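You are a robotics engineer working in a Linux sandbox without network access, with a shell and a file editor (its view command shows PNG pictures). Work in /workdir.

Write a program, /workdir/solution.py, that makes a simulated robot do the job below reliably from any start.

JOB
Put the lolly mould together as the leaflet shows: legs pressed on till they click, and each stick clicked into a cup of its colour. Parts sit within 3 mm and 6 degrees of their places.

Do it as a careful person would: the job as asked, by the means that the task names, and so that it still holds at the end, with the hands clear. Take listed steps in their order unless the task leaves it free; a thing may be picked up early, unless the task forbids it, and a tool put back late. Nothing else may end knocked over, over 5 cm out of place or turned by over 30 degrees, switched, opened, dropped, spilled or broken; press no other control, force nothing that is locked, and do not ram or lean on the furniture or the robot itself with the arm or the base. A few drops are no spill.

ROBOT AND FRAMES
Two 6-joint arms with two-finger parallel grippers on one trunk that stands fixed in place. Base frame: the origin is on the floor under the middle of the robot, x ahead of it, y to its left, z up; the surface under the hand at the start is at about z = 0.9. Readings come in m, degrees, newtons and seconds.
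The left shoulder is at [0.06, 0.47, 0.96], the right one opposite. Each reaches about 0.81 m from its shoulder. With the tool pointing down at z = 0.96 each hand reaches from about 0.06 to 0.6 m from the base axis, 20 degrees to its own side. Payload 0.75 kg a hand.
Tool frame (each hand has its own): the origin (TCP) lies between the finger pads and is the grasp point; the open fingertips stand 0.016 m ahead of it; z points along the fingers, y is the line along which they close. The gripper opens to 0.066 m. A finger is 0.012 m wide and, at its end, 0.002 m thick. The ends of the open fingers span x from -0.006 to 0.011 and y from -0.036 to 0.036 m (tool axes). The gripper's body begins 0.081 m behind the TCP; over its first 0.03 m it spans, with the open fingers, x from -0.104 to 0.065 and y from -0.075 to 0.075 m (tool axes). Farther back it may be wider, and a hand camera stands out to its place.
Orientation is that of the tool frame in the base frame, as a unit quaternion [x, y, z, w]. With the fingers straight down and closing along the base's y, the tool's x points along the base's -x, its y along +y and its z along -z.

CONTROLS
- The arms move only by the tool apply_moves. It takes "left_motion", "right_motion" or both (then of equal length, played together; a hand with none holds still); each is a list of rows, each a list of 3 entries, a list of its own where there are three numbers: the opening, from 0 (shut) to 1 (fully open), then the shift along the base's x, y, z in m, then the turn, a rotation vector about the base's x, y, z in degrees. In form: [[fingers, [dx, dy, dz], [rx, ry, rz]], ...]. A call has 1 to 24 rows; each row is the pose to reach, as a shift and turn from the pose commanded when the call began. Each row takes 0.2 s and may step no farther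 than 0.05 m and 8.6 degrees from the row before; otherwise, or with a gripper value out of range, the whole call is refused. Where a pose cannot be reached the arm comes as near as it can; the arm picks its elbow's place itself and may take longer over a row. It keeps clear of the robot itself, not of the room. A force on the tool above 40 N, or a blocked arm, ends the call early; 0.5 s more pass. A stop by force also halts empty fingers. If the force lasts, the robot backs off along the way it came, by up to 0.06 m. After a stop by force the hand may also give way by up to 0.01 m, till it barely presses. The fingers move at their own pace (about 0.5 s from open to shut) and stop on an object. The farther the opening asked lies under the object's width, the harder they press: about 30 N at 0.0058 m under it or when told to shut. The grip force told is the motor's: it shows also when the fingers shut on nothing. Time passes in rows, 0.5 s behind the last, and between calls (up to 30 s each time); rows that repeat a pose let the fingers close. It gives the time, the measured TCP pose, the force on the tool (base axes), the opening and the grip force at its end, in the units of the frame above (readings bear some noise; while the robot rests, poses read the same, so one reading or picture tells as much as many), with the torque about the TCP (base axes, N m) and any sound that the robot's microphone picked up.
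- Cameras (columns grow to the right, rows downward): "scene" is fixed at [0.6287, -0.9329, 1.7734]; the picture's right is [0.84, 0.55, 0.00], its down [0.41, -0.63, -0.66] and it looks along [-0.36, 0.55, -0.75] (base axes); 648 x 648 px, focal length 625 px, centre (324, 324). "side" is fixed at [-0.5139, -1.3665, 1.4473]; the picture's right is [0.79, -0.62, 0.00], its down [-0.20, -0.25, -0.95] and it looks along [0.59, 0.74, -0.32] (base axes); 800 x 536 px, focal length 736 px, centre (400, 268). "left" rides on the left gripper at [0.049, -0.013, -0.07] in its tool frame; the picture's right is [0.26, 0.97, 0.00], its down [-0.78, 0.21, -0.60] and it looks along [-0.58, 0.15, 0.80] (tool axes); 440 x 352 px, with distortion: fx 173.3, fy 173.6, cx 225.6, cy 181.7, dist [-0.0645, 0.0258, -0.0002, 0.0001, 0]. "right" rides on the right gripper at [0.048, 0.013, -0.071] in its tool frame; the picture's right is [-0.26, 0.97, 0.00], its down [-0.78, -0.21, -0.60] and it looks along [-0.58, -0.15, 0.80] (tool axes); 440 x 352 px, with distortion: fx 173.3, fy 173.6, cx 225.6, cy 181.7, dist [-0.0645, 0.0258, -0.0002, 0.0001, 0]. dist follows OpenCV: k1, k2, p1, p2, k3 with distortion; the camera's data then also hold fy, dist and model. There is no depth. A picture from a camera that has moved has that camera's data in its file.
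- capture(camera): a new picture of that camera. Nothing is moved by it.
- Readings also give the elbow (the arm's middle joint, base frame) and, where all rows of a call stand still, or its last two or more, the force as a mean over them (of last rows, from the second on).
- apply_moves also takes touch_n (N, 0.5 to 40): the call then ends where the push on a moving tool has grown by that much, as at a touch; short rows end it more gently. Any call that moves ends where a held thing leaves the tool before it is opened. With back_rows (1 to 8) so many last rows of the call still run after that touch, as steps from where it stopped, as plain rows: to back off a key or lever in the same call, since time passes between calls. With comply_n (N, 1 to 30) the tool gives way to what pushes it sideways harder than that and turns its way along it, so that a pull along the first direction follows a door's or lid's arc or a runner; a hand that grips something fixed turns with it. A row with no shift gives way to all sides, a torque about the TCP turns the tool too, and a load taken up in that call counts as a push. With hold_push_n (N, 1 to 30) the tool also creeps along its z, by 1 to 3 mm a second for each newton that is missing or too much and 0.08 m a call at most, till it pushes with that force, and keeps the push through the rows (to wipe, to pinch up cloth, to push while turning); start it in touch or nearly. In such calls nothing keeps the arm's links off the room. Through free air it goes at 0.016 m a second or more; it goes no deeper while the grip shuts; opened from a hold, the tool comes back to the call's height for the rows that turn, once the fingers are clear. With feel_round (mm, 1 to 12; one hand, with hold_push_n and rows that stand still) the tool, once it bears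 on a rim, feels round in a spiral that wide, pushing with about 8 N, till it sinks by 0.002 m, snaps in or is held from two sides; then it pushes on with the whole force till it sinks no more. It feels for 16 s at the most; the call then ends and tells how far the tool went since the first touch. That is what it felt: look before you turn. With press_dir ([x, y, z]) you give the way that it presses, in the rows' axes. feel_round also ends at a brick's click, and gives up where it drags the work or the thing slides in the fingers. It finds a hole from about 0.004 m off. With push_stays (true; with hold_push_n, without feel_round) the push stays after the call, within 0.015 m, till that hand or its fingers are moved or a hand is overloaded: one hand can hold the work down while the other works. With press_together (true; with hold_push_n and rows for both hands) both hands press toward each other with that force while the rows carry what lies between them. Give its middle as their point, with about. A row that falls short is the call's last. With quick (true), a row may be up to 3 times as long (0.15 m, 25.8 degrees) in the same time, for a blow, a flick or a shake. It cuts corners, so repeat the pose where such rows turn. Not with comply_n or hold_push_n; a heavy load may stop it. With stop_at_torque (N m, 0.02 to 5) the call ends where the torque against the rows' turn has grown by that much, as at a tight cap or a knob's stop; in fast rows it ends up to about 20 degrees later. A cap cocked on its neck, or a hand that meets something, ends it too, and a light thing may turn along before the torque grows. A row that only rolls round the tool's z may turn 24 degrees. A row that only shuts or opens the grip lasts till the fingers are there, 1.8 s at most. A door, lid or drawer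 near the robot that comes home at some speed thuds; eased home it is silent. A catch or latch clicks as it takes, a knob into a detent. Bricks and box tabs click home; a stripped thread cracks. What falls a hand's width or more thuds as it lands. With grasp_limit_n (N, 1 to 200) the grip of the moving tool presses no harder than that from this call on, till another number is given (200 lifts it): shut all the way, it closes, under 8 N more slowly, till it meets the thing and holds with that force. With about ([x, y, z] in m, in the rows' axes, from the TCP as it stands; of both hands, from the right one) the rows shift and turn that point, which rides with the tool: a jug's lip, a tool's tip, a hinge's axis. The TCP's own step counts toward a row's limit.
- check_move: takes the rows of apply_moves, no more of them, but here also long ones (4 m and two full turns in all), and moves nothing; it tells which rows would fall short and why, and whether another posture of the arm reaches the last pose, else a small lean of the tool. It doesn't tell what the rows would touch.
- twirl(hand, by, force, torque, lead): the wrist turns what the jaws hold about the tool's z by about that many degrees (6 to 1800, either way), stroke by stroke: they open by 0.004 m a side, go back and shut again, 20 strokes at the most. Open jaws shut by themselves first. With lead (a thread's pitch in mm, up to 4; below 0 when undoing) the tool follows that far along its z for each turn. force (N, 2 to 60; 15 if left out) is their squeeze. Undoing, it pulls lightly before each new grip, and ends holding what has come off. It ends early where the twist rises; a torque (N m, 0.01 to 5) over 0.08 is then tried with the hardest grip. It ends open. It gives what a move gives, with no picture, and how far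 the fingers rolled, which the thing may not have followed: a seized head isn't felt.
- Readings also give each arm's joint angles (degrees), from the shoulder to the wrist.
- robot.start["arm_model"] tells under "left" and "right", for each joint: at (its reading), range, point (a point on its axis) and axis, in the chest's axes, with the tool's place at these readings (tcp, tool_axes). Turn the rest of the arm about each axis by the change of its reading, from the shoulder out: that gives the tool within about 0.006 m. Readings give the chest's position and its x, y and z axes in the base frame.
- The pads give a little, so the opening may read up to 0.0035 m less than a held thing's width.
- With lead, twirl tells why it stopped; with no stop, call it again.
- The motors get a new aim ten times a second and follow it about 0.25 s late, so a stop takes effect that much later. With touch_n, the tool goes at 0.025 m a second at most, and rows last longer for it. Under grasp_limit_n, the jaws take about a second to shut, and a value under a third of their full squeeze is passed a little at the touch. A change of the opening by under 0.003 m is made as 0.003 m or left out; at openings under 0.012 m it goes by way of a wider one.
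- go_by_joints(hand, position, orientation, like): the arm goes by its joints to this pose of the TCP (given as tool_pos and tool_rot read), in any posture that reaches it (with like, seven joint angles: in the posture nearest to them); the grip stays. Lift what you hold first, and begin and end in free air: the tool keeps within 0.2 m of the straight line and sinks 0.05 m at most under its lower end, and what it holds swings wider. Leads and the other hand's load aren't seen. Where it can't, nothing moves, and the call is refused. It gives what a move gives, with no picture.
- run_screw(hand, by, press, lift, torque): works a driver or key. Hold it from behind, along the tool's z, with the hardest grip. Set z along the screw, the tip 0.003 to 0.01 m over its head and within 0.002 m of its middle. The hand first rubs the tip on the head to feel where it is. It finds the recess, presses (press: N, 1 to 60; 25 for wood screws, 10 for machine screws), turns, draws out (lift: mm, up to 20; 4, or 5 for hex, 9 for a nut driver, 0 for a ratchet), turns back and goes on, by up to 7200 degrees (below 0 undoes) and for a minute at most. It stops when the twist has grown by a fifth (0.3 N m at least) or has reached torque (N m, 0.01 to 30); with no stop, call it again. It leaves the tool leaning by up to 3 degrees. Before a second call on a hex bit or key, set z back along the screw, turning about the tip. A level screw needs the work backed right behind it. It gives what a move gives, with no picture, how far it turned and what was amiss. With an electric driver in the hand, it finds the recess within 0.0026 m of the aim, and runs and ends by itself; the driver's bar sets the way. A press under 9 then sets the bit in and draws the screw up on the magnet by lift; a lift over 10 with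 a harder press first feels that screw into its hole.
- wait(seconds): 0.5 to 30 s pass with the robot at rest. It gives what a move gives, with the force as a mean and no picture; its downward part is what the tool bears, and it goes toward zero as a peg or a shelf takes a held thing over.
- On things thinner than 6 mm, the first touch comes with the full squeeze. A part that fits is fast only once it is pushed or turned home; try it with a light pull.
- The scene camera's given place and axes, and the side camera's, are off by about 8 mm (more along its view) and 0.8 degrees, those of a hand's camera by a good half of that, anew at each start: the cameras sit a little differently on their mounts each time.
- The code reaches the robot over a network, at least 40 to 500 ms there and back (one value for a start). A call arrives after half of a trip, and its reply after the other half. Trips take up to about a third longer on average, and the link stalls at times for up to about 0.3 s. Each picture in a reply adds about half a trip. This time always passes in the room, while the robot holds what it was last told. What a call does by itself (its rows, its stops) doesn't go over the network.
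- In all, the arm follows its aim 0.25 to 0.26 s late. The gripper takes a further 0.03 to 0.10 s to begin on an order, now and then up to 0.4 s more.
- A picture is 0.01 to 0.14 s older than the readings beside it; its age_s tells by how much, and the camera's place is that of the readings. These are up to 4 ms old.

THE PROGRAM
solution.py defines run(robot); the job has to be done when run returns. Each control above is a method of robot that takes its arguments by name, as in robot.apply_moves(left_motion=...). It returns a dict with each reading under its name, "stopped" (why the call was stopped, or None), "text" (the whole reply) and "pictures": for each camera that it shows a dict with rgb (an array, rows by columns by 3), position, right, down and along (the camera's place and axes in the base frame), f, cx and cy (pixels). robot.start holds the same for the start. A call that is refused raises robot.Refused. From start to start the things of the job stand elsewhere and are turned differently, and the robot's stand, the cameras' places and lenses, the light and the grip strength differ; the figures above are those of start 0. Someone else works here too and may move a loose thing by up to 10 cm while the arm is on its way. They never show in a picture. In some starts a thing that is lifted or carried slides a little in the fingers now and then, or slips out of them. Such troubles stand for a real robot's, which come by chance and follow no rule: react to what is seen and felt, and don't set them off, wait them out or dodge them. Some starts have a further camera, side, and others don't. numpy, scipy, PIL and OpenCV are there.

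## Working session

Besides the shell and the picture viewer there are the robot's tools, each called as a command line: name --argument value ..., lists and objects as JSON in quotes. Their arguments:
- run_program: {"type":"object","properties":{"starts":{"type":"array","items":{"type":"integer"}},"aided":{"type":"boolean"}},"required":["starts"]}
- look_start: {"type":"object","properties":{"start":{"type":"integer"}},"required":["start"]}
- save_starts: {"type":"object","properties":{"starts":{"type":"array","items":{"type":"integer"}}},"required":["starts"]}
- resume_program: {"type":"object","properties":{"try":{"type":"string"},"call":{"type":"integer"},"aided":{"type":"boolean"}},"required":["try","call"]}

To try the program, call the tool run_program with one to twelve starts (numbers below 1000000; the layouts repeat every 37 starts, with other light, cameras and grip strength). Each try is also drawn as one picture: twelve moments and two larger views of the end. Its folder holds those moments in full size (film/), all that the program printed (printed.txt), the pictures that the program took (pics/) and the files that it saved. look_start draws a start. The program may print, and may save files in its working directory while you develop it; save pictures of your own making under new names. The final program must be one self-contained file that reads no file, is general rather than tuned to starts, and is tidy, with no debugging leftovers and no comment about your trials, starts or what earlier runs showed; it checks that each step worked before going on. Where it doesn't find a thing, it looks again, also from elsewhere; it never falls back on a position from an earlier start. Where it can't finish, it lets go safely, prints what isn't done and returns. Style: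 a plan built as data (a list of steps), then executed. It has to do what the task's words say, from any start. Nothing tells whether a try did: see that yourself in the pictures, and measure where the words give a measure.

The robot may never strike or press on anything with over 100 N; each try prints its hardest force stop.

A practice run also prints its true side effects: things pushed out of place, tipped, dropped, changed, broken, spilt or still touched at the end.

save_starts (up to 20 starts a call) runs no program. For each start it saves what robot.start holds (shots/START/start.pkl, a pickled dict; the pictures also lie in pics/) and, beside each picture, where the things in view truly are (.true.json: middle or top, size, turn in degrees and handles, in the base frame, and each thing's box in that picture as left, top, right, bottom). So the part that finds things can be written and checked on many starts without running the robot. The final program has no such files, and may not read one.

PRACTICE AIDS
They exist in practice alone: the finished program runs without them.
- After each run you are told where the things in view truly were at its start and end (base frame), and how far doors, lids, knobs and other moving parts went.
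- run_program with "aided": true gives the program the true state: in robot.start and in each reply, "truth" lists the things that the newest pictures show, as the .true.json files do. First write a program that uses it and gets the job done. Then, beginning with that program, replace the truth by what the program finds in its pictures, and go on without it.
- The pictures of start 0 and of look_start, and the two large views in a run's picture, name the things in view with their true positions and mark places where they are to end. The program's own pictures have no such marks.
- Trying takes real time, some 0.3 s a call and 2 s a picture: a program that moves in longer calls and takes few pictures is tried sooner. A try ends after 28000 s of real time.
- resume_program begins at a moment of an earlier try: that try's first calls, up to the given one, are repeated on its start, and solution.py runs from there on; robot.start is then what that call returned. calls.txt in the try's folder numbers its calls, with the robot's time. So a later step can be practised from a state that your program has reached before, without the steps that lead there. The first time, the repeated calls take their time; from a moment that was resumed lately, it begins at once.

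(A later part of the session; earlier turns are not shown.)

```bash
cd /workdir/dev/src; cat h_room.py i_world.py
```

```text
# ---------------------------------------------------------------- keeping clear

def backed(T, distance):
    """The tool pose T, drawn back along its fingers."""
    return T @ at(z=-distance)


def raised(T, height):
    return at(z=height) @ T


@lru_cache(maxsize=None)
def hand_at(millimetres):
    return Body(Estimate(), "tool", hand_shapes(millimetres * MM))


def hand_with(opening):
    return hand_at(int(round(opening / MM)))


class Room:
    """What is in an arm's way: the counter and some bodies, each with its pose."""

    def __init__(self, placed):
        self.points = np.vstack([carry(T, body.points) for body, T in placed])
        blocks = [shape.planes @ inverse(T) for body, T in placed for shape in body.solids if isinstance(shape, Block)]
        self.planes = np.vstack(blocks)
        self.starts = np.cumsum([0] + [len(planes) for planes in blocks[:-1]])

    def from_blocks(self, points):
        return np.maximum.reduceat(points @ self.planes[:, :3].T + self.planes[:, 3], self.starts, axis=1).min()

    def gap(self, body, T, counter=True):
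        """The distance of a body at pose T from the rest."""
        points = carry(T, body.points)
        gap = min(self.from_blocks(points), points[:, 2].min() - TABLE + 3 * MM if counter else 1.0)
        others = carry(inverse(T), self.points)
        others = others[((others - body.middle) ** 2).sum(1) < (body.radius + 0.05) ** 2]
        return min([gap] + [shape.distance(others).min() for shape in body.solids if len(others)])

    def arm_gap(self, arm, T, opening, angles, held=None):
        forearm = np.linspace(*arm.chain.placed(angles)[0][[2, 4]], 8)
        gap = min(self.gap(hand_with(opening), T), self.from_blocks(forearm) - 40 * MM)
        return min(gap, self.gap(held, T @ held.local)) if held else gap


def strain(angles, margin):
    """How awkward postures are; infinite where they cannot be taken."""
    cost = (np.maximum(0, 15 - margin / DEG) / 8) ** 2 + (angles[..., 3] / (60 * DEG)) ** 2 + (angles[..., 5] / (130 * DEG)) ** 2
    return np.where(margin > 2 * DEG, cost, np.inf)


def crowding(gap, wanted=12 * MM, leeway=0):
    return (3 * max(0, 1 - gap / wanted)) ** 2 if gap + leeway > 0.25 * wanted else np.inf


def cheapest(costs, extra, tries=12):
    """The least total of costs[i] + extra(i) and its index; extra is slow and never negative."""
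    best = (np.inf, None)
    for i in np.argsort(costs)[:tries]:
        if costs[i] >= best[0]:
            break
        best = min(best, (costs[i] + extra(i), i), key=lambda pair: pair[0])
    return best


def within_reach(arm, T):
    """T, drawn toward the shoulder as far as it takes to reach it."""
    for _ in range(15):
        if arm.chain.solve(T)[1] > 0:
            break
        T = shifted(T, 10 * MM * unit((arm.chain.shoulder - T[:3, 3]) * [1, 1, 0]))
    return T


# Ways to leave a pose and to arrive at one: how far the tool is raised, and drawn back along its fingers.
DETOURS = [(0, 0), (0.025, 0), (0.05, 0), (0.01, 0.06), (0.08, 0), (0.12, 0), (0.04, 0.12), (0.18, 0), (0.12, 0.15)]


def free_path(arm, room, goal):
    """Joint angles, row by row, that take the arm to a pose clear of everything, slowly where it is tight; or None."""
    start, opening = arm.tool.pose, max(arm.gap, arm.opening)

    def gap_at(angles):
        T = arm.chain.placed(angles)[2]
        return room.arm_gap(arm, T, opening, angles, arm.held), T
    ends = [gap_at(arm.chain.solve(T)[0]) for T in (start, goal)]
    for detours in sorted(product(DETOURS, repeat=2), key=np.sum):
        vias = [start] + [within_reach(arm, raised(backed(T, back), rise))
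                          for T, (rise, back) in zip((start, goal), detours) if rise] + [goal]
        course = CourseOf(arm.chain.solve(np.array(vias))[0])
        marks, s = [], 0.0
        gap, T = ends[0]
        while s < len(vias) - 1:
            ahead = inverse(T) @ arm.chain.placed(course(s + 0.01))[2]
            rate = max(np.linalg.norm(ahead[:3, 3]) / np.clip(5 * MM + 0.6 * gap, 8 * MM, 32 * MM),
                       np.linalg.norm(rotvec(ahead)) / (5.5 * DEG), 0.005)
            s = min(s + 0.01 / rate, np.floor(s) + 1)
            gap, T = gap_at(course(s))
            if gap < min([22 * MM] + [min(0.7 * end, end - 2 * MM) + 0.25 * np.linalg.norm((T - E)[:2, 3]) for end, E in ends]):
                break
            marks.append(s)
        else:
            readings = [arm.tool.anchor] + [arm.tool.reading_for(T) for T in vias[1:]]
            return list(map(CourseOf(arm.chain.solve(np.array(readings))[0]), marks))
    return None


class CourseOf:
    """Joint angles along straight pieces between postures; piece k runs from k to k + 1."""

    def __init__(self, postures):
        self.postures = postures

    def __call__(self, s):
        k = min(int(s), len(self.postures) - 2)
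        return self.postures[k] + (s - k) * (self.postures[k + 1] - self.postures[k])


# ---------------------------------------------------------------- finding things

DOWN = pose(np.diag([-1.0, 1.0, -1.0]))

# The two rims (r, z in mm) on which a round part lies when it is on its side.
RIMS = {"cup": [((10.1, 3.6), (17.8, 64.6))], "leg": [((12, 4.8), (9.1, SHOULDER))],
        "stick": [((19.4, 55.2), (7.5, 91.8)), ((3.3, 1.5), (19.4, DISC))]}

# Where to look for parts, in the kit's frame (mm), and the part of the counter where they may be.
LOOKOUTS = [(60, 70), (-90, 70), (320, 20), (20, 190), (480, 40), (420, 170), (250, 130), (120, -30), (-100, -30),
            (-120, 190), (150, 170), (570, 150), (550, -20), (-230, 60)]
WORK_AREA = ((-320, -130), (700, 300))

# How far a thing may have moved unseen: as a rule, and now and then. Slides are in the tool's axes.
SLIDES = [spread([0.1, 0.3, 0.1], [0.3, 0.05, 0.3]), spread([1.5, 8, 1.5], [5, 0.5, 5]), spread([3, 20, 3], [8, 1, 8])]
NUDGES = [spread(0.1, [0.2, 0.2, 0.1]), spread([3, 3, 8], [7, 7, 2])]
DRAGS = [spread([0, 0, 0.05], [0.2, 0.2, 0]), spread([0, 0, 1.5], [5, 5, 0])]


def leaning(heading, lean):
    """The tool's turn with its fingers leaning from straight down toward a heading."""
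    return at(yaw=heading) @ pose(rot([0, -lean, 0])) @ DOWN


def tipped(kind, tilt):
    """A round part with its top tipped toward x and its middle over the origin, touching the ground."""
    R = rot([0, tilt, 0])
    lowest = min(z * np.cos(tilt) - r * np.sin(tilt) for r, z in PROFILES[kind]) * MM
    return pose(R, -(R @ [0, 0, 45 * MM]) * [1, 1, 0] - lowest * UP)


def lying(kind):
    return [tipped(kind, np.pi / 2 - np.arctan2(r1 - r0, z1 - z0)) for (r0, z0), (r1, z1) in RIMS[kind]]


def rest_poses(kind, propped=False):
    """The ways in which a part can rest at the origin: on a level surface, or propped against something."""
    if kind == "bar":
        return [at(yaw=yaw * DEG) for yaw in range(-180, 0, 5)]
    if propped:
        return [at(yaw=yaw) @ tipped(kind, tilt) for tilt in np.arange(0, 181, 18) * DEG
                for yaw in np.linspace(0, 2 * np.pi, 1 + int(20 * np.sin(tilt)), endpoint=False)]
    return [np.eye(4)] * (kind != "stick") + [at(yaw=yaw * DEG) @ T for T in lying(kind) for yaw in range(0, 360, 15)]


def grid(xs, ys, step):
    return np.array([(x, y, 0.0) for x in np.arange(xs[0], xs[1] + step / 2, step) for y in np.arange(ys[0], ys[1] + step / 2, step)])


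class World:
    """The robot's picture of its work, and the looking that keeps it true."""

    def __init__(self, robot):
        self.estimate = Estimate()
        self.arms = self.left, self.right = [Arm(robot, self.estimate, hand) for hand in HANDS]
        self.left.pair = self.right.pair = self.arms
        self.kit = Body(self.estimate, "kit", kit_shapes())
        self.leaflet = Body(self.estimate, "leaflet", leaflet_shapes())
        self.stand = Body(self.estimate, "stand", stand_shapes())
        kinds = [("bar", None), ("leg", None), ("leg", None)] + [(k, c) for k in ("stick", "cup") for c in COLOURS * 2]
        self.parts = [Body(self.estimate, kind, part_shapes(kind, colour), colour) for kind, colour in kinds]
        self.bar = self.parts[0]
        self.seated = set()
        self.lost = {}          # things that are to be looked for, each with the point where it last was
        self.setbacks = []      # tool poses at which the present step has gone wrong

    def bodies(self):
        return [body for body in [self.left.tool, self.right.tool, self.kit, self.leaflet, self.stand] + self.parts if body.known]

    def room(self, *without):
        return Room([(body, body.pose) for body in self.bodies() if body not in without])

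    def other(self, arm):
        return self.right if arm is self.left else self.left

    def lose(self, body):
        self.lost[body] = carry(body.pose, body.middle)
        body.known = False

    def ground(self, point):
        """The height of what a thing would rest on at this point."""
        x, y, _ = carry(inverse(self.kit.pose), point) / MM
        if abs(x) < 210 and -31 < y < 153:
            return TABLE + (KIT_TOP if y > 31 else KIT_PLATE) * MM
        x, y, _ = np.abs(carry(inverse(self.stand.pose), point) / MM)
        return TABLE + (STAND_FLOOR * MM if self.stand.known and x < 165 and y < 42 else 0)

    # ------------------------------------------------------------ getting about

    def travel(self, arm, goal):
        """Goes to a pose by a free way."""
        if not self.try_travel(arm, goal):
            raise Failed(f"no free way for the {arm.hand} arm")

    def try_travel(self, arm, goal):
        path = free_path(arm, self.room(arm.tool, arm.held), goal) if arm.miss(goal) > 2 * MM else []
        if path:
            arm.follow(path)
            if arm.held:
                arm.held.loosen(spread([0.3, 2, 0.3], [1.5, 0.2, 1.5]), PINCH)
        return path is not None

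    def park(self, arm):
        if arm.side * arm.tool.pose[1, 3] < 0.28 or arm.tool.pose[2, 3] < TABLE + 0.2:
            self.travel(arm, at(0.27, 0.33 * arm.side, TABLE + 0.24) @ leaning(-0.5 * arm.side, 0.15))

    def make_way(self, arm, goal):
        """Takes the other hand away if it is near the pose where this one is to work, or on the wrong side of it."""
        other, along = self.other(arm), [(0, 0, 0), (0, 0, -0.15)]
        apart = carry(other.tool.pose, along)[:, None, :2] - carry(goal, along)[:, :2]
        if np.linalg.norm(apart, axis=2).min() < 0.28 or (other.side * apart[..., 1]).min() < 0.1:
            self.park(other)

    def face(self, arm, point, distance, slant=0):
        """Goes where the camera has the point ahead of the fingers, which lean by about slant. Tells whether it could."""
        radial = np.arctan2(*(point - arm.chain.shoulder)[1::-1])
        options = list(product(radial * np.array([0, 0.5, 1, 1.4]), np.arange(-10, 56, 13) * DEG, (1, 1.2, 1.45)))
        sight = unit(np.array([-0.15, 0.05 * arm.side, 1]))
        tools = np.array([at(*point) @ leaning(heading, lean) @ at(*(-arm.camera.local[:3, 3] - sight * distance * scale))
                          for heading, lean, scale in options])
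        angles, margin = arm.chain.solve(tools)
        costs = strain(angles, margin) + [(heading - radial * bool(slant)) ** 2 + ((lean - slant) / (25 * DEG)) ** 2 + 8 * (scale - 1)
                                          for heading, lean, scale in options]
        room = self.room(arm.tool, arm.held)
        if not arm.held:
            arm.opening = FULL_GAP
        for _ in range(4):
            _, i = cheapest(costs, lambda i: crowding(room.arm_gap(arm, tools[i], FULL_GAP, angles[i], arm.held), 55 * MM), 40)
            if i is None or self.try_travel(arm, tools[i]):
                return i is not None
            costs[i] = np.inf
        return False

    def inspect(self, arm, point, distance=0.24):
        """Goes to look at a point; gives the picture, or None if there is no place to look from."""
        self.make_way(arm, at(*point) @ DOWN)
        return self.look(arm) if self.face(arm, point, distance) else None

    # ------------------------------------------------------------ single pictures

    def fit(self, view, arm, body, limit=30):
        return fit(view, arm.camera, body, self.bodies(), limit)

    def track(self, view, arm, body):
        """Lays a body on a picture, allowing for ever larger motions till it suits well; keeps the best fit."""
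        mover, slacks, pivot = body, NUDGES, carry(body.local, body.middle)
        if isinstance(body.parent, Tool):
            slacks, pivot = SLIDES, PINCH
        elif body is self.stand or body in self.seated:
            mover, slacks, pivot = self.stand, DRAGS, None
        start = kept = self.estimate.saved()
        best = None
        for level, sigma in enumerate(slacks):
            self.estimate.restore(start)
            mover.loosen(sigma, pivot)
            result = self.fit(view, arm, body, 30 + 15 * level)
            if best is None or result and result.hits > 24 and result.merit > (best.merit if best else 0) + 6 + result.count / 12:
                best, kept = result, self.estimate.saved()
            if best.count < 24 or best and best.score > 0.85 and best.surprise < 3.5:
                break
        self.estimate.restore(kept)
        view.fits[body] = best
        return best

    def look(self, arm, *parts):
        """Takes a picture and lays on it the large things, which tell where the camera is, the held part and some others."""
        view = arm.capture()
        large = [body for body in (self.bar, self.stand, self.kit) if body.known and not isinstance(body.parent, Tool)]
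        large.sort(key=lambda body: -Outline(view, arm.camera, body, self.bodies()).count)
        for body in large + [arm.held] + list(parts):
            if body is self.kit or body is self.bar and body.parent is self.kit and body not in parts:
                view.fits[body] = self.fit(view, arm, body)
            elif body and body not in view.fits:
                self.track(view, arm, body)
        return view

    def search(self, view, arm, body, seeds, span, sigma):
        """Looks for a body round some poses, up to span away on the level. Leaves it where it suits best."""
        before, saved = (body.parent, body.anchor, body.known), self.estimate.saved()
        screens, ranked = [self.left.tool, self.right.tool], []
        for seed in seeds:
            body.put(None, seed, sigma)
            outline = Outline(view, arm.camera, body, screens, spacing=4)
            if outline.count >= 12:
                some = slice(None, None, max(1, outline.count // 50))
                shifts = grid((-span, span), (-span, span), 2 * np.linalg.norm(seed[:3, 3] - arm.camera.pose[:3, 3]) / view.focal[0])
                pixels = view.project(carry(outline.to_camera, outline.points[some] + shifts[:, None]))
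                scores = view.agreement(pixels, outline.normals[some], outline.looks[some], 1.2) * outline.count / (outline.count + 15)
                ranked.append((scores.max(), shifted(seed, shifts[scores.argmax()])))
        best = (0, None)
        for _, T in sorted(ranked, key=lambda pair: -pair[0])[:6 + len(seeds) // 40]:
            self.estimate.restore(saved)
            body.put(None, T, sigma, pivot=carry(T, body.middle))
            result = self.fit(view, arm, body, limit=8)
            if result and result.score > 0.72 and result.hits >= MIN_HITS[body.kind] and result.merit > best[0]:
                best = (result.merit, (T, self.estimate.saved()))
        body.parent, body.anchor, body.known = (None, best[1][0], True) if best[1] else before
        self.estimate.restore(best[1][1] if best[1] else saved)
        return best[1] is not None

    def search_near(self, view, arm, part, points, span, propped=False):
        """Looks for a loose part round some points, in each way that it can rest."""
        places = [at(point[0], point[1], self.ground(point)) for point in points]
        seeds = [place @ rest for place in places for rest in rest_poses(part.kind, propped)]
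        sigma = spread(8, [15, 15, 12]) if propped else spread([2.5, 2.5, 8], [15, 15, 1.5])
        return self.search(view, arm, part, seeds, span, sigma)

    def fill_kit(self, view, arm):
        """Notes which parts stand in the kit's own places."""
        places = [("leg", at(x * MM, y * MM, KIT_PLATE * MM)) for x, y in KIT_LEGS]
        places += [(kind, at(x * MM, y * MM, KIT_SOCKET * MM)) for kind, y in KIT_ROWS.items() for x in KIT_SLOTS]
        for kind, place in places:
            T = self.kit.pose @ place
            if any(part.known and np.linalg.norm(part.pose[:3, 3] - T[:3, 3]) < 15 * MM for part in self.parts):
                continue
            pixels = view.project(carry(inverse(arm.camera.pose) @ T, np.outer(np.linspace(55, 75, 5) * MM, UP)))
            colour = None if kind == "leg" else max(COLOURS, key=lambda c: view.shows(c, pixels))
            part = next((p for p in self.parts if not p.known and (p.kind, p.colour) == (kind, colour)), None)
            if part:
                saved = self.estimate.saved()
                part.put(self.kit, place, spread(0.7, [0.5, 0.5, 0.3]))
                result = self.fit(view, arm, part)
                if not result or result.hits < MIN_HITS[kind]:
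                    part.known = False
                    self.estimate.restore(saved)

    def blobs(self, view, arm, colour):
        """Points of the work area over which the picture shows this colour where no known part explains it."""
        mask = np.uint8(view.shares[colour] > 0.5)
        for part in self.parts:
            seen = carry(inverse(arm.camera.pose) @ part.pose, part.points)
            if part.known and part.colour == colour and seen[:, 2].min() > 0.01:
                hull = cv2.convexHull(np.int32(view.project(seen)))
                cv2.polylines(cv2.fillConvexPoly(mask, hull, 0), [hull], True, 0, 5)
        _, _, stats, middles = cv2.connectedComponentsWithStats(mask)
        eye, points = arm.camera.pose[:3, 3], []
        for area, middle in sorted(zip(stats[1:, cv2.CC_STAT_AREA], middles[1:]), key=lambda pair: -pair[0])[:8]:
            ray = arm.camera.pose[:3, :3] @ view.rays(middle)
            depth = (TABLE + 30 * MM - eye[2]) / min(ray[2], -1e-3)
            local = carry(inverse(self.kit.pose), eye + ray * depth)[:2] / MM
            if area * (depth / view.focal[0] / MM) ** 2 > 250 and (local > WORK_AREA[0]).all() and (local < WORK_AREA[1]).all():
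                points.append(eye + ray * depth)
        return points

    def scan(self, view, arm, propped=False):
        """Looks through a picture for the missing parts: in the kit, and wherever their colours show."""
        self.fill_kit(view, arm)
        for colour in COLOURS:
            for point in self.blobs(view, arm, colour):
                missing = {part.kind: part for part in self.parts if not part.known and part.colour == colour}
                any(self.search_near(view, arm, missing[kind], [point], 30 * MM, propped) for kind in sorted(missing))

    # ------------------------------------------------------------ looking round

    def find_large(self, arm, body, middle, height):
        """Finds the bar or the stand, which lie across the robot's front, somewhere round a point."""
        for dx, dy in ((0, 0), (0.08, 0), (-0.05, 0.08), (-0.05, -0.08), (0.12, 0.08), (0.12, -0.08)):
            point = np.array([middle[0] + dx, middle[1] + dy, TABLE])
            view = self.inspect(arm, point, 0.32)
            seeds = [at(x, y, height, yaw * DEG) for x, y, _ in grid((-0.1, 0.1), (-0.08, 0.08), 0.1) + point
                     for yaw in range(-126, -53, 4)]
            if view and self.search(view, arm, body, seeds, 0.055, spread([0.1, 0.1, 4], [20, 20, 0.3])):
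                return view
        raise Failed(f"the {body} was not found")

    def survey(self):
        """Finds the kit, by the bar that lies in it, then the stand and the parts."""
        if not self.kit.known:
            view = self.find_large(self.left, self.bar, (0.37, 0.17), TABLE + KIT_BED * MM)
            self.kit.put(None, at(*self.bar.pose[:2, 3], TABLE, yaw_of(self.bar.pose)), spread([0.05, 0.05, 4], [20, 20, 0.2]))
            self.bar.put(self.kit, at(z=KIT_BED * MM), spread([0.1, 0.1, 0.2], [1, 0.7, 0.2]))
            self.leaflet.put(self.kit, np.eye(4), spread(0, 0))
            self.fit(view, self.left, self.bar, limit=6)
            self.fit(view, self.left, self.kit)
            self.scan(view, self.left)
        if not self.stand.known:
            middle = self.lost.pop(self.stand, carry(self.kit.pose, [0.41, 0.05, 0]))
            self.scan(self.find_large(self.right, self.stand, middle, TABLE), self.right)
            for lookout in LOOKOUTS:
                if not all(part.known for part in self.parts):
                    self.look_out(*lookout)
        for part in list(self.lost):
            self.find(part, self.lost.pop(part))

    def look_out(self, x, y):
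        """Scans the counter round a point in the kit's frame (mm); gives the picture, the arm and the point."""
        arm, point = self.left if x < 220 else self.right, carry(self.kit.pose, [x * MM, y * MM, 0.03])
        view = self.inspect(arm, point)
        if view:
            self.scan(view, arm)
        return view, arm, point

    def find(self, part, point):
        """Looks for a part that has been moved or has fallen: near a point, round about it, then all over."""
        x, y, _ = carry(inverse(self.kit.pose), point) / MM
        around = [(x + dx, y + dy) for dx, dy in ((0, 0), (-80, 0), (80, 0), (0, 80), (0, -70))]
        for lookout in around + sorted(LOOKOUTS, key=lambda spot: np.hypot(spot[0] - x, spot[1] - y)):
            if part.known:
                return
            view, arm, focus = self.look_out(*lookout)
            if view and not part.known:
                if part.colour:
                    self.scan(view, arm, propped=True)
                else:
                    self.search_near(view, arm, part, focus + grid((-0.08, 0.08), (-0.08, 0.08), 0.08), 42 * MM, part is self.bar)
```

```bash
cd /workdir/dev/src; cat j_routes.py k_work.py
```

```text
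# ---------------------------------------------------------------- grips and routes

SLACK = 7 * MM                          # between each open finger and the part
APPROACH = 45 * MM                      # the last, straight piece of the way to a grip
LIFT = 28 * MM                          # a part is lifted straight up by this much
OVERHEAD = 95 * MM                      # and by this much to pass over the others


class Grip:
    """A way to hold a part: the tool's pose in the part's frame, with the copies that the part's symmetry gives."""

    def __init__(self, kind, tool, width, cost=0.0, seats=True):
        self.spins = np.array([at(yaw=spin * DEG) for spin in range(0, 360, 180 if kind == "bar" else 15)])
        self.tool, self.tools, self.width, self.cost, self.seats = tool, self.spins @ tool, width, cost, seats
        self.span = min(width + 2 * SLACK, FULL_GAP)


def grips(kind, leans, width, height, x=0, heading=0, best=32, cost=0.0, seats=True):
    return [Grip(kind, at(x * MM, 0, height * MM) @ leaning(heading * DEG, lean * DEG) @ at(*-PINCH), width * MM,
                 cost + min(((lean - best) / 18) ** 2, 4 + abs(lean) / 30), seats) for lean in leans]


UPRIGHT, SIDEWAYS = (10, 22, 32, 42, 50, 57), (-68, -58, 66, 74, 90, -90)
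GRIPS = {
    "leg": grips("leg", UPRIGHT + SIDEWAYS, 18, 70),
    "cup": grips("cup", UPRIGHT + SIDEWAYS, 36, 73),
    "stick": (grips("stick", UPRIGHT + SIDEWAYS[:4], 15, 83)
              + grips("stick", (50, 60, 70, 85, 107, -107), 38.8, 53.8, best=60, seats=False)
              + grips("stick", (75, 90, 107, 125, -90, -107, -125), 6.4, 28, best=100, cost=1, seats=False)),
    "bar": (grips("bar", (0, 15, 25, 35, 45), 48, 5, best=25) + grips("bar", (28, 34, 40), 48, 5, x=-44, best=25, cost=3)
            + [grip for x in (-88, 88) for grip in grips("bar", (-12, 0, 12, 24), 14, 8.5, x, 90, best=5, seats=False)]),
}
PASSED_ON = ("stick", "bar")            # the parts that have room for both hands

# Where a part may be set down on its way, in the kit's frame (mm).
STANDING_SPOTS = ([(115, 0, KIT_PLATE), (150, 0, KIT_PLATE), (186, 60, KIT_TOP), (186, 90, KIT_TOP), (175, -52, 0), (225, -45, 0)]
                  + list(product((240, 280, 320, 360), (-25, 5, 45, 85, 125), (0,))))
LYING_SPOTS = [(135, 0, KIT_PLATE), (280, -15, 0), (330, -15, 0), (270, 60, 0)]
BAR_SPOTS = [(0, 0, KIT_BED), (50, 0, KIT_BED), (400, -40, 0)]


class Route:
    """The first leg of a part's way to its seat: which arm takes it and how, and where it then goes."""

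    def __init__(self, cost=np.inf, arm=None, grip=None, spin=None, then=None, spot=None):
        self.cost, self.arm, self.grip, self.spin, self.then, self.spot = cost, arm, grip, spin, then, spot


def best_of(routes):
    return min(routes, key=lambda route: route.cost, default=Route())


class Planner:
    """Finds how a part can get to its seat: directly, from hand to hand, or by way of a free spot."""

    def __init__(self, world, part, support, seat, seating):
        self.world, self.part, self.support, self.seat, self.seating = world, part, support, seat, seating
        self.room = world.room(part, world.left.tool, world.right.tool)
        self.leeway = isinstance(part.parent, Tool)     # a grip that is already made is not given up lightly
        self.handover = lru_cache(maxsize=None)(self.handover)
        self.relays = lru_cache(maxsize=None)(self.relays)

    @cached_property
    def seat_costs(self):
        costs = {grip: grip.cost + self.fitting(grip)[0] for grip in GRIPS[self.part.kind] if grip.seats}
        return {grip: cost for grip, cost in costs.items() if cost < np.inf}

    def vagueness(self, grip, spin):
        """How uncertain the seat's place will be, as the right hand's camera sees it just before the part goes in."""
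        world, (height, _) = self.world, self.seating.halts[-1]
        place = raised(self.seat, height * MM) @ spin
        camera = SimpleNamespace(pose=place @ grip.tool @ world.right.camera.local)
        screens = [SimpleNamespace(**vars(body), pose=T) for body, T in ((self.part, place), (hand_with(grip.width), place @ grip.tool))]
        info = np.diag(spread(1, 4) ** -2)
        for body in {world.stand, self.support, self.support.parent or world.stand}:
            gains = Outline(world.right.lens, camera, body, screens + [world.stand, *world.seated]).gains() @ adjoint(pose(t=self.seat[:3, 3]))
            info = info + gains.T @ gains / 0.5 ** 2 / np.sqrt(max(1, len(gains) / 12))
        return np.sqrt(np.linalg.inv(info).diagonal()[3:5].sum())

    def fitting(self, grip):
        """As station, for the seat."""
        def unseen(spin):
            return min(12, (self.vagueness(grip, spin) / (self.seating.vague * MM)) ** 2) if self.seating.vague else 0
        return self.station(self.world.right, grip, self.seat, self.seating.halts[0][0] * MM, extra=unseen)

    def station(self, arm, grip, place, rise=LIFT, limit=np.inf, extra=lambda spin: 0):
        """The cost of taking or leaving the part at a place with a grip, and the index of the grip's best copy."""
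        tools = place @ grip.tools
        stages = np.array([raised(tools, 4 * MM), backed(tools, APPROACH), raised(tools, rise)])
        angles, margin = arm.chain.solve(stages)
        costs = strain(angles, margin + self.leeway * 5 * DEG).max(0) + 3 * (arm.chain.solve(raised(tools, OVERHEAD))[1] < 0)
        for setback in self.world.setbacks:
            costs = costs + 5 * (np.linalg.norm((tools - setback)[:, :3] * [1, 1, 1, 15], axis=(1, 2)) < 0.4)

        def crowded(i):
            cost = 0
            for k in range(3):
                cost = max(cost, crowding(self.room.arm_gap(arm, stages[k, i], grip.span, angles[k, i]), leeway=self.leeway * 5 * MM))
                if cost == np.inf:
                    return cost
            return cost + extra(grip.spins[i])
        return cheapest(np.where(costs < limit, costs, np.inf), crowded, 24)

    def pick(self, arm, onward, place, then):
        """The best grip for an arm at a place, given what each grip costs from there on."""
        best = Route()
        for grip in sorted(onward, key=onward.get):
            cost, i = self.station(arm, grip, place, limit=best.cost - onward[grip])
            if cost + onward[grip] < best.cost:
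                best = Route(cost + onward[grip], arm, grip, grip.spins[i], then)
        return best

    def handover(self, given):
        """For the left hand's grip: the cost, the part's pose in the air, and the right hand's grip with its spin."""
        world, part = self.world, self.part
        giver = Room([(hand_with(given.width + SLACK), given.tool)])
        takes = [(cost + crowding(giver.gap(hand_with(grip.span), spin @ grip.tool, False), 20 * MM), grip, spin)
                 for grip, cost in self.seat_costs.items() for spin in grip.spins]
        takes = sorted((take for take in takes if take[0] < np.inf), key=lambda take: take[0])[:16]
        if not takes:
            return np.inf, None, None, None
        tilts = [pose(rot([a * DEG, b * DEG, 0])) for a, b in ((0, 0), (20, 0), (-20, 0), (0, 20), (0, -20), (-40, 0), (-30, -25))]
        options = list(product(world.kit.pose[0, 3] + np.array([0.03, 0.08]), (-0.07, 0, 0.07), (0.07, 0.11, 0.15),
                               tilts[:1] if part.kind == "bar" else tilts, range(0, 360, 15)))
        places = np.array([at(x, y, TABLE + z) @ tilt @ at(yaw=yaw * DEG) for x, y, z, tilt, yaw in options])
        left_angles, margin = world.left.chain.solve(np.array([places @ given.tool, backed(places @ given.tool, APPROACH)]))
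        costs = strain(left_angles, margin).max(0) + 10 * (places[:, 2, 3] - TABLE) + 4 * (1 - places[:, 2, 2])
        order = np.argsort(costs)[:500]
        tools = places[order, None] @ np.array([spin @ grip.tool for _, grip, spin in takes])
        angles, margin = world.right.chain.solve(np.array([tools, backed(tools, APPROACH)]))
        costs = strain(angles, margin).max(0) + costs[order, None] + [cost for cost, _, _ in takes]
        which, costs = costs.argmin(1), costs.min(1)

        def crowded(i):
            place, j = places[order[i]], which[i]
            return crowding(min(self.room.gap(part, place), self.room.arm_gap(world.right, tools[i, j], FULL_GAP, angles[0, i, j]),
                                self.room.arm_gap(world.left, place @ given.tool, FULL_GAP, left_angles[0, order[i]])), 35 * MM)
        cost, i = cheapest(costs, crowded, 80)
        return (np.inf, None, None, None) if i is None else (cost, places[order[i]], *takes[which[i]][1:])

    def onward(self, place):
        """The best route from a place that does without setting the part down."""
        route = self.pick(self.world.right, self.seat_costs, place, "seat")
        if route.cost > 4 and self.part.kind in PASSED_ON:
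            reached = [grip for grip in GRIPS[self.part.kind]
                       if not grip.seats and self.station(self.world.left, grip, place)[0] < np.inf]
            costs = {grip: 4 + grip.cost + self.handover(grip)[0] for grip in reached}
            route = best_of([route, self.pick(self.world.left, costs, place, "hand over")])
        return route

    def spots(self, upright):
        """Free places to set the part down, each with a cost for the risk that it tips or rolls off."""
        kit, kind = self.world.kit.pose, self.part.kind
        if kind == "bar":
            spots = [(1.0, at(x * MM, y * MM, z * MM)) for x, y, z in BAR_SPOTS if upright]
        elif upright:
            spots = [(0.0, at(x * MM, KIT_ROWS[kind] * MM, KIT_SOCKET * MM)) for x in KIT_SLOTS[-2:] if kind == "cup"]
            spots += [(1 + max(0, -y / 20), at(x * MM, y * MM, z * MM)) for x, y, z in STANDING_SPOTS if kind != "stick"]
        else:
            spots = [(1.0, at(x * MM, y * MM, z * MM, yaw * DEG) @ lying(kind)[0]) for x, y, z in LYING_SPOTS for yaw in range(0, 360, 45)]
        others = self.world.room(self.part, self.world.left.tool, self.world.right.tool, self.world.kit)
        wanted = (12 if kind == "bar" else 30) * MM
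        spots = [(cost + crowding(others.gap(self.part, kit @ spot, False), wanted), kit @ spot) for cost, spot in spots]
        return sorted((spot for spot in spots if spot[0] < np.inf), key=lambda spot: spot[0])

    def relays(self, upright):
        """The free spots, each with the cost of going on from it."""
        return sorted(((cost + self.onward(spot).cost, spot) for cost, spot in self.spots(upright)), key=lambda spot: spot[0])

    def set_down(self, arm, grip_costs, spots):
        """The best grip and spot for an arm to leave the part."""
        best = Route()
        for cost, spot in spots:
            if cost + min(grip_costs.values()) < best.cost:
                route = self.pick(arm, {grip: cost + extra for grip, extra in grip_costs.items()}, spot, "set down")
                if route.cost < best.cost:
                    best, route.spot = route, spot @ route.spin
        return best

    def from_rest(self):
        """The best route for the part from where it is."""
        place = self.part.pose
        best = self.onward(place)
        for upright, arm in product((True, False), self.world.arms):
            if best.cost > (7 if upright and self.part.kind != "bar" else 25) and self.spots(upright):
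                picks = {grip: self.station(arm, grip, place) for grip in GRIPS[self.part.kind]}
                costs = {grip: 4 + grip.cost + cost for grip, (cost, _) in picks.items() if cost < np.inf}
                route = self.set_down(arm, costs, self.relays(upright)) if costs else Route()
                if route.cost < best.cost:
                    best, route.spin = route, route.grip.spins[picks[route.grip][1]]
        return best

    def from_hand(self, arm):
        """The best route for the part as an arm holds it."""
        grip, best = arm.hold, Route()
        if arm is self.world.right and grip.seats:
            cost, i = self.fitting(grip)
            best = best if i is None else Route(cost, arm, grip, grip.spins[i], "seat")
        elif arm is self.world.left and self.part.kind in PASSED_ON:
            best = Route(self.handover(grip)[0], arm, grip, None, "hand over")
        for upright in (True, False):
            if best.cost == np.inf:
                best = self.set_down(arm, {grip: 0}, self.relays(upright))
        return best


# ---------------------------------------------------------------- handling parts

class Hands:
    """Taking, passing on and putting down."""

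    def __init__(self, world):
        self.world = world
        self.doubted = None     # a part that has had its look from close by, and is trusted if the next one fails too
        self.aim = np.eye(4)    # the tool pose at which a part was last to be taken or left

    def above_ground(self, arm, T):
        """The tool pose T, raised as far as it takes to keep the fingertips off the ground."""
        lowest = carry(T, hand_with(max(arm.gap, arm.opening)).points)[:, 2].min()
        return raised(T, max(0, self.world.ground(T[:3, 3]) + 2 * MM - lowest))

    def sight(self, arm, part):
        """Makes sure of a part that the hand is about to take. One that was just found anew may stay unseen."""
        result = self.world.look(arm, part).fits[part]
        if not result and result.count > 24 and part is not self.doubted:
            self.doubted = part
            if part is not self.world.other(arm).held:
                self.world.lose(part)
            raise Failed(f"the {part} is not where it was")

    def close_on(self, arm, part, grip, spin):
        """Brings the open fingers round a part and shuts them."""
        def goal():
            return self.above_ground(arm, part.pose @ spin @ grip.tool)
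        arm.opening = grip.span
        self.world.travel(arm, backed(goal(), APPROACH))
        for _ in range(3):
            self.sight(arm, part)
            if arm.miss(backed(goal(), APPROACH)) < 9 * MM:
                break
            self.world.travel(arm, backed(goal(), APPROACH))
        self.doubted = None
        if arm.miss(backed(goal(), APPROACH)) > 3 * MM:
            arm.glide(backed(goal(), 0.7 * APPROACH), goal())
        else:
            arm.glide(goal())
        arm.settle(goal(), 3 * MM)
        arm.grip(0)
        if not max(grip.width - 6 * MM, 1.5 * MM) < arm.gap < grip.width + 3 * MM:
            self.let_go(arm, grip)
            part.loosen(spread(2, 2))
            raise Failed(f"the fingers missed the {part}")

    def attach(self, arm, part, grip, spin):
        """Notes that the hand has the part, centred between the fingers and flat against them."""
        local = inverse(arm.tool.pose) @ part.pose @ spin
        pinch = carry(grip.tool, PINCH)
        pivot = carry(local, pinch) * [1, 0, 1]
        R = turn_onto(local[:3, :3] @ grip.tool[:3, 1], np.eye(3)[1]) @ local[:3, :3]
        part.put(arm.tool, pose(R, pivot - R @ pinch), spread([1.5, 3, 1.5], [2.5, 0.6, 2.5]), pivot)
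        arm.held, arm.hold = part, grip

    def let_go(self, arm, grip):
        arm.held = None
        arm.grip(grip.span)
        arm.glide(backed(arm.tool.pose, APPROACH), pace=15 * MM)

    def take(self, arm, part, grip, spin):
        self.aim = part.pose @ spin @ grip.tool
        self.world.make_way(arm, self.aim)
        self.close_on(arm, part, grip, spin)
        self.attach(arm, part, grip, spin)
        arm.glide(raised(arm.tool.pose, LIFT), pace=9 * MM)

    def check_hold(self, arm, *parts):
        """Looks at the held part and some others; gives the picture. A part that has slid far needs a new plan."""
        view = self.world.look(arm, *parts)
        part, grip = arm.held, arm.hold
        actual = inverse(part.local)
        pinch, planned = carry(actual, PINCH), carry(grip.tool, PINCH)
        tilt = angle_between(actual[2, :3], grip.tool[2, :3])
        if np.linalg.norm(pinch - planned) > 9 * MM or tilt > 10 * DEG:
            arm.hold = Grip(part.kind, actual, grip.width, seats=grip.seats)
            raise Failed(f"the {part} has slid in the fingers")
        return view

    def hand_over(self, planner):
        left, right = self.world.arms
        part, given = left.held, left.hold
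        _, place, grip, spin = planner.handover(given)
        self.world.make_way(left, place @ given.tool)
        self.world.travel(left, place @ inverse(part.local))
        self.check_hold(left)
        self.close_on(right, part, grip, spin)
        self.attach(right, part, grip, spin)
        self.let_go(left, given)
        self.world.park(left)

    def line_up(self, arm, target, height, tolerance, look):
        """Holds the part at a height (mm) over its place, till it is seen to be within a tolerance (mm) of that."""
        part = arm.held
        look()
        for attempt in range(6):
            beside, above, tilt = part.off(target())
            if max(beside + 0.01 * tilt, (abs(above - height * MM) - 2 * MM) / 2) < tolerance * MM * (1 + attempt / 6):
                break
            arm.glide(carrying(arm, target(), height), pace=8 * MM)
            if beside > 6 * MM:
                look()

    def set_down(self, arm, spot):
        part, self.aim = arm.held, spot @ arm.hold.tool
        self.world.make_way(arm, self.aim)
        self.world.travel(arm, carrying(arm, spot, 30))
        self.line_up(arm, lambda: spot, 30, 8, lambda: self.check_hold(arm))
        goal = self.above_ground(arm, carrying(arm, spot, -1))
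        arm.glide(raised(goal, 14 * MM), goal, pace=7 * MM)
        arm.settle(goal, 3 * MM)
        part.put(None, at(*(part.pose - spot)[:2, 3]) @ spot, spread([1, 1, 5], [3, 3, 0.5]))
        self.let_go(arm, arm.hold)

    def sort_out(self):
        """After a trouble: notes what has slipped out, and gets each hand clear of what it was at."""
        for arm in self.world.arms:
            if arm.held:
                arm.held, part = None, arm.held
                arm.grip(0)
                if arm.gap > 1.5 * MM:
                    arm.held = part
                else:
                    self.world.lose(part)
            if not arm.held and arm.opening == 0:
                self.let_go(arm, arm.hold)


def carrying(arm, place, height):
    """The tool's pose with the held part at a height (mm) over a place."""
    return raised(place, height * MM) @ inverse(arm.held.local)
```

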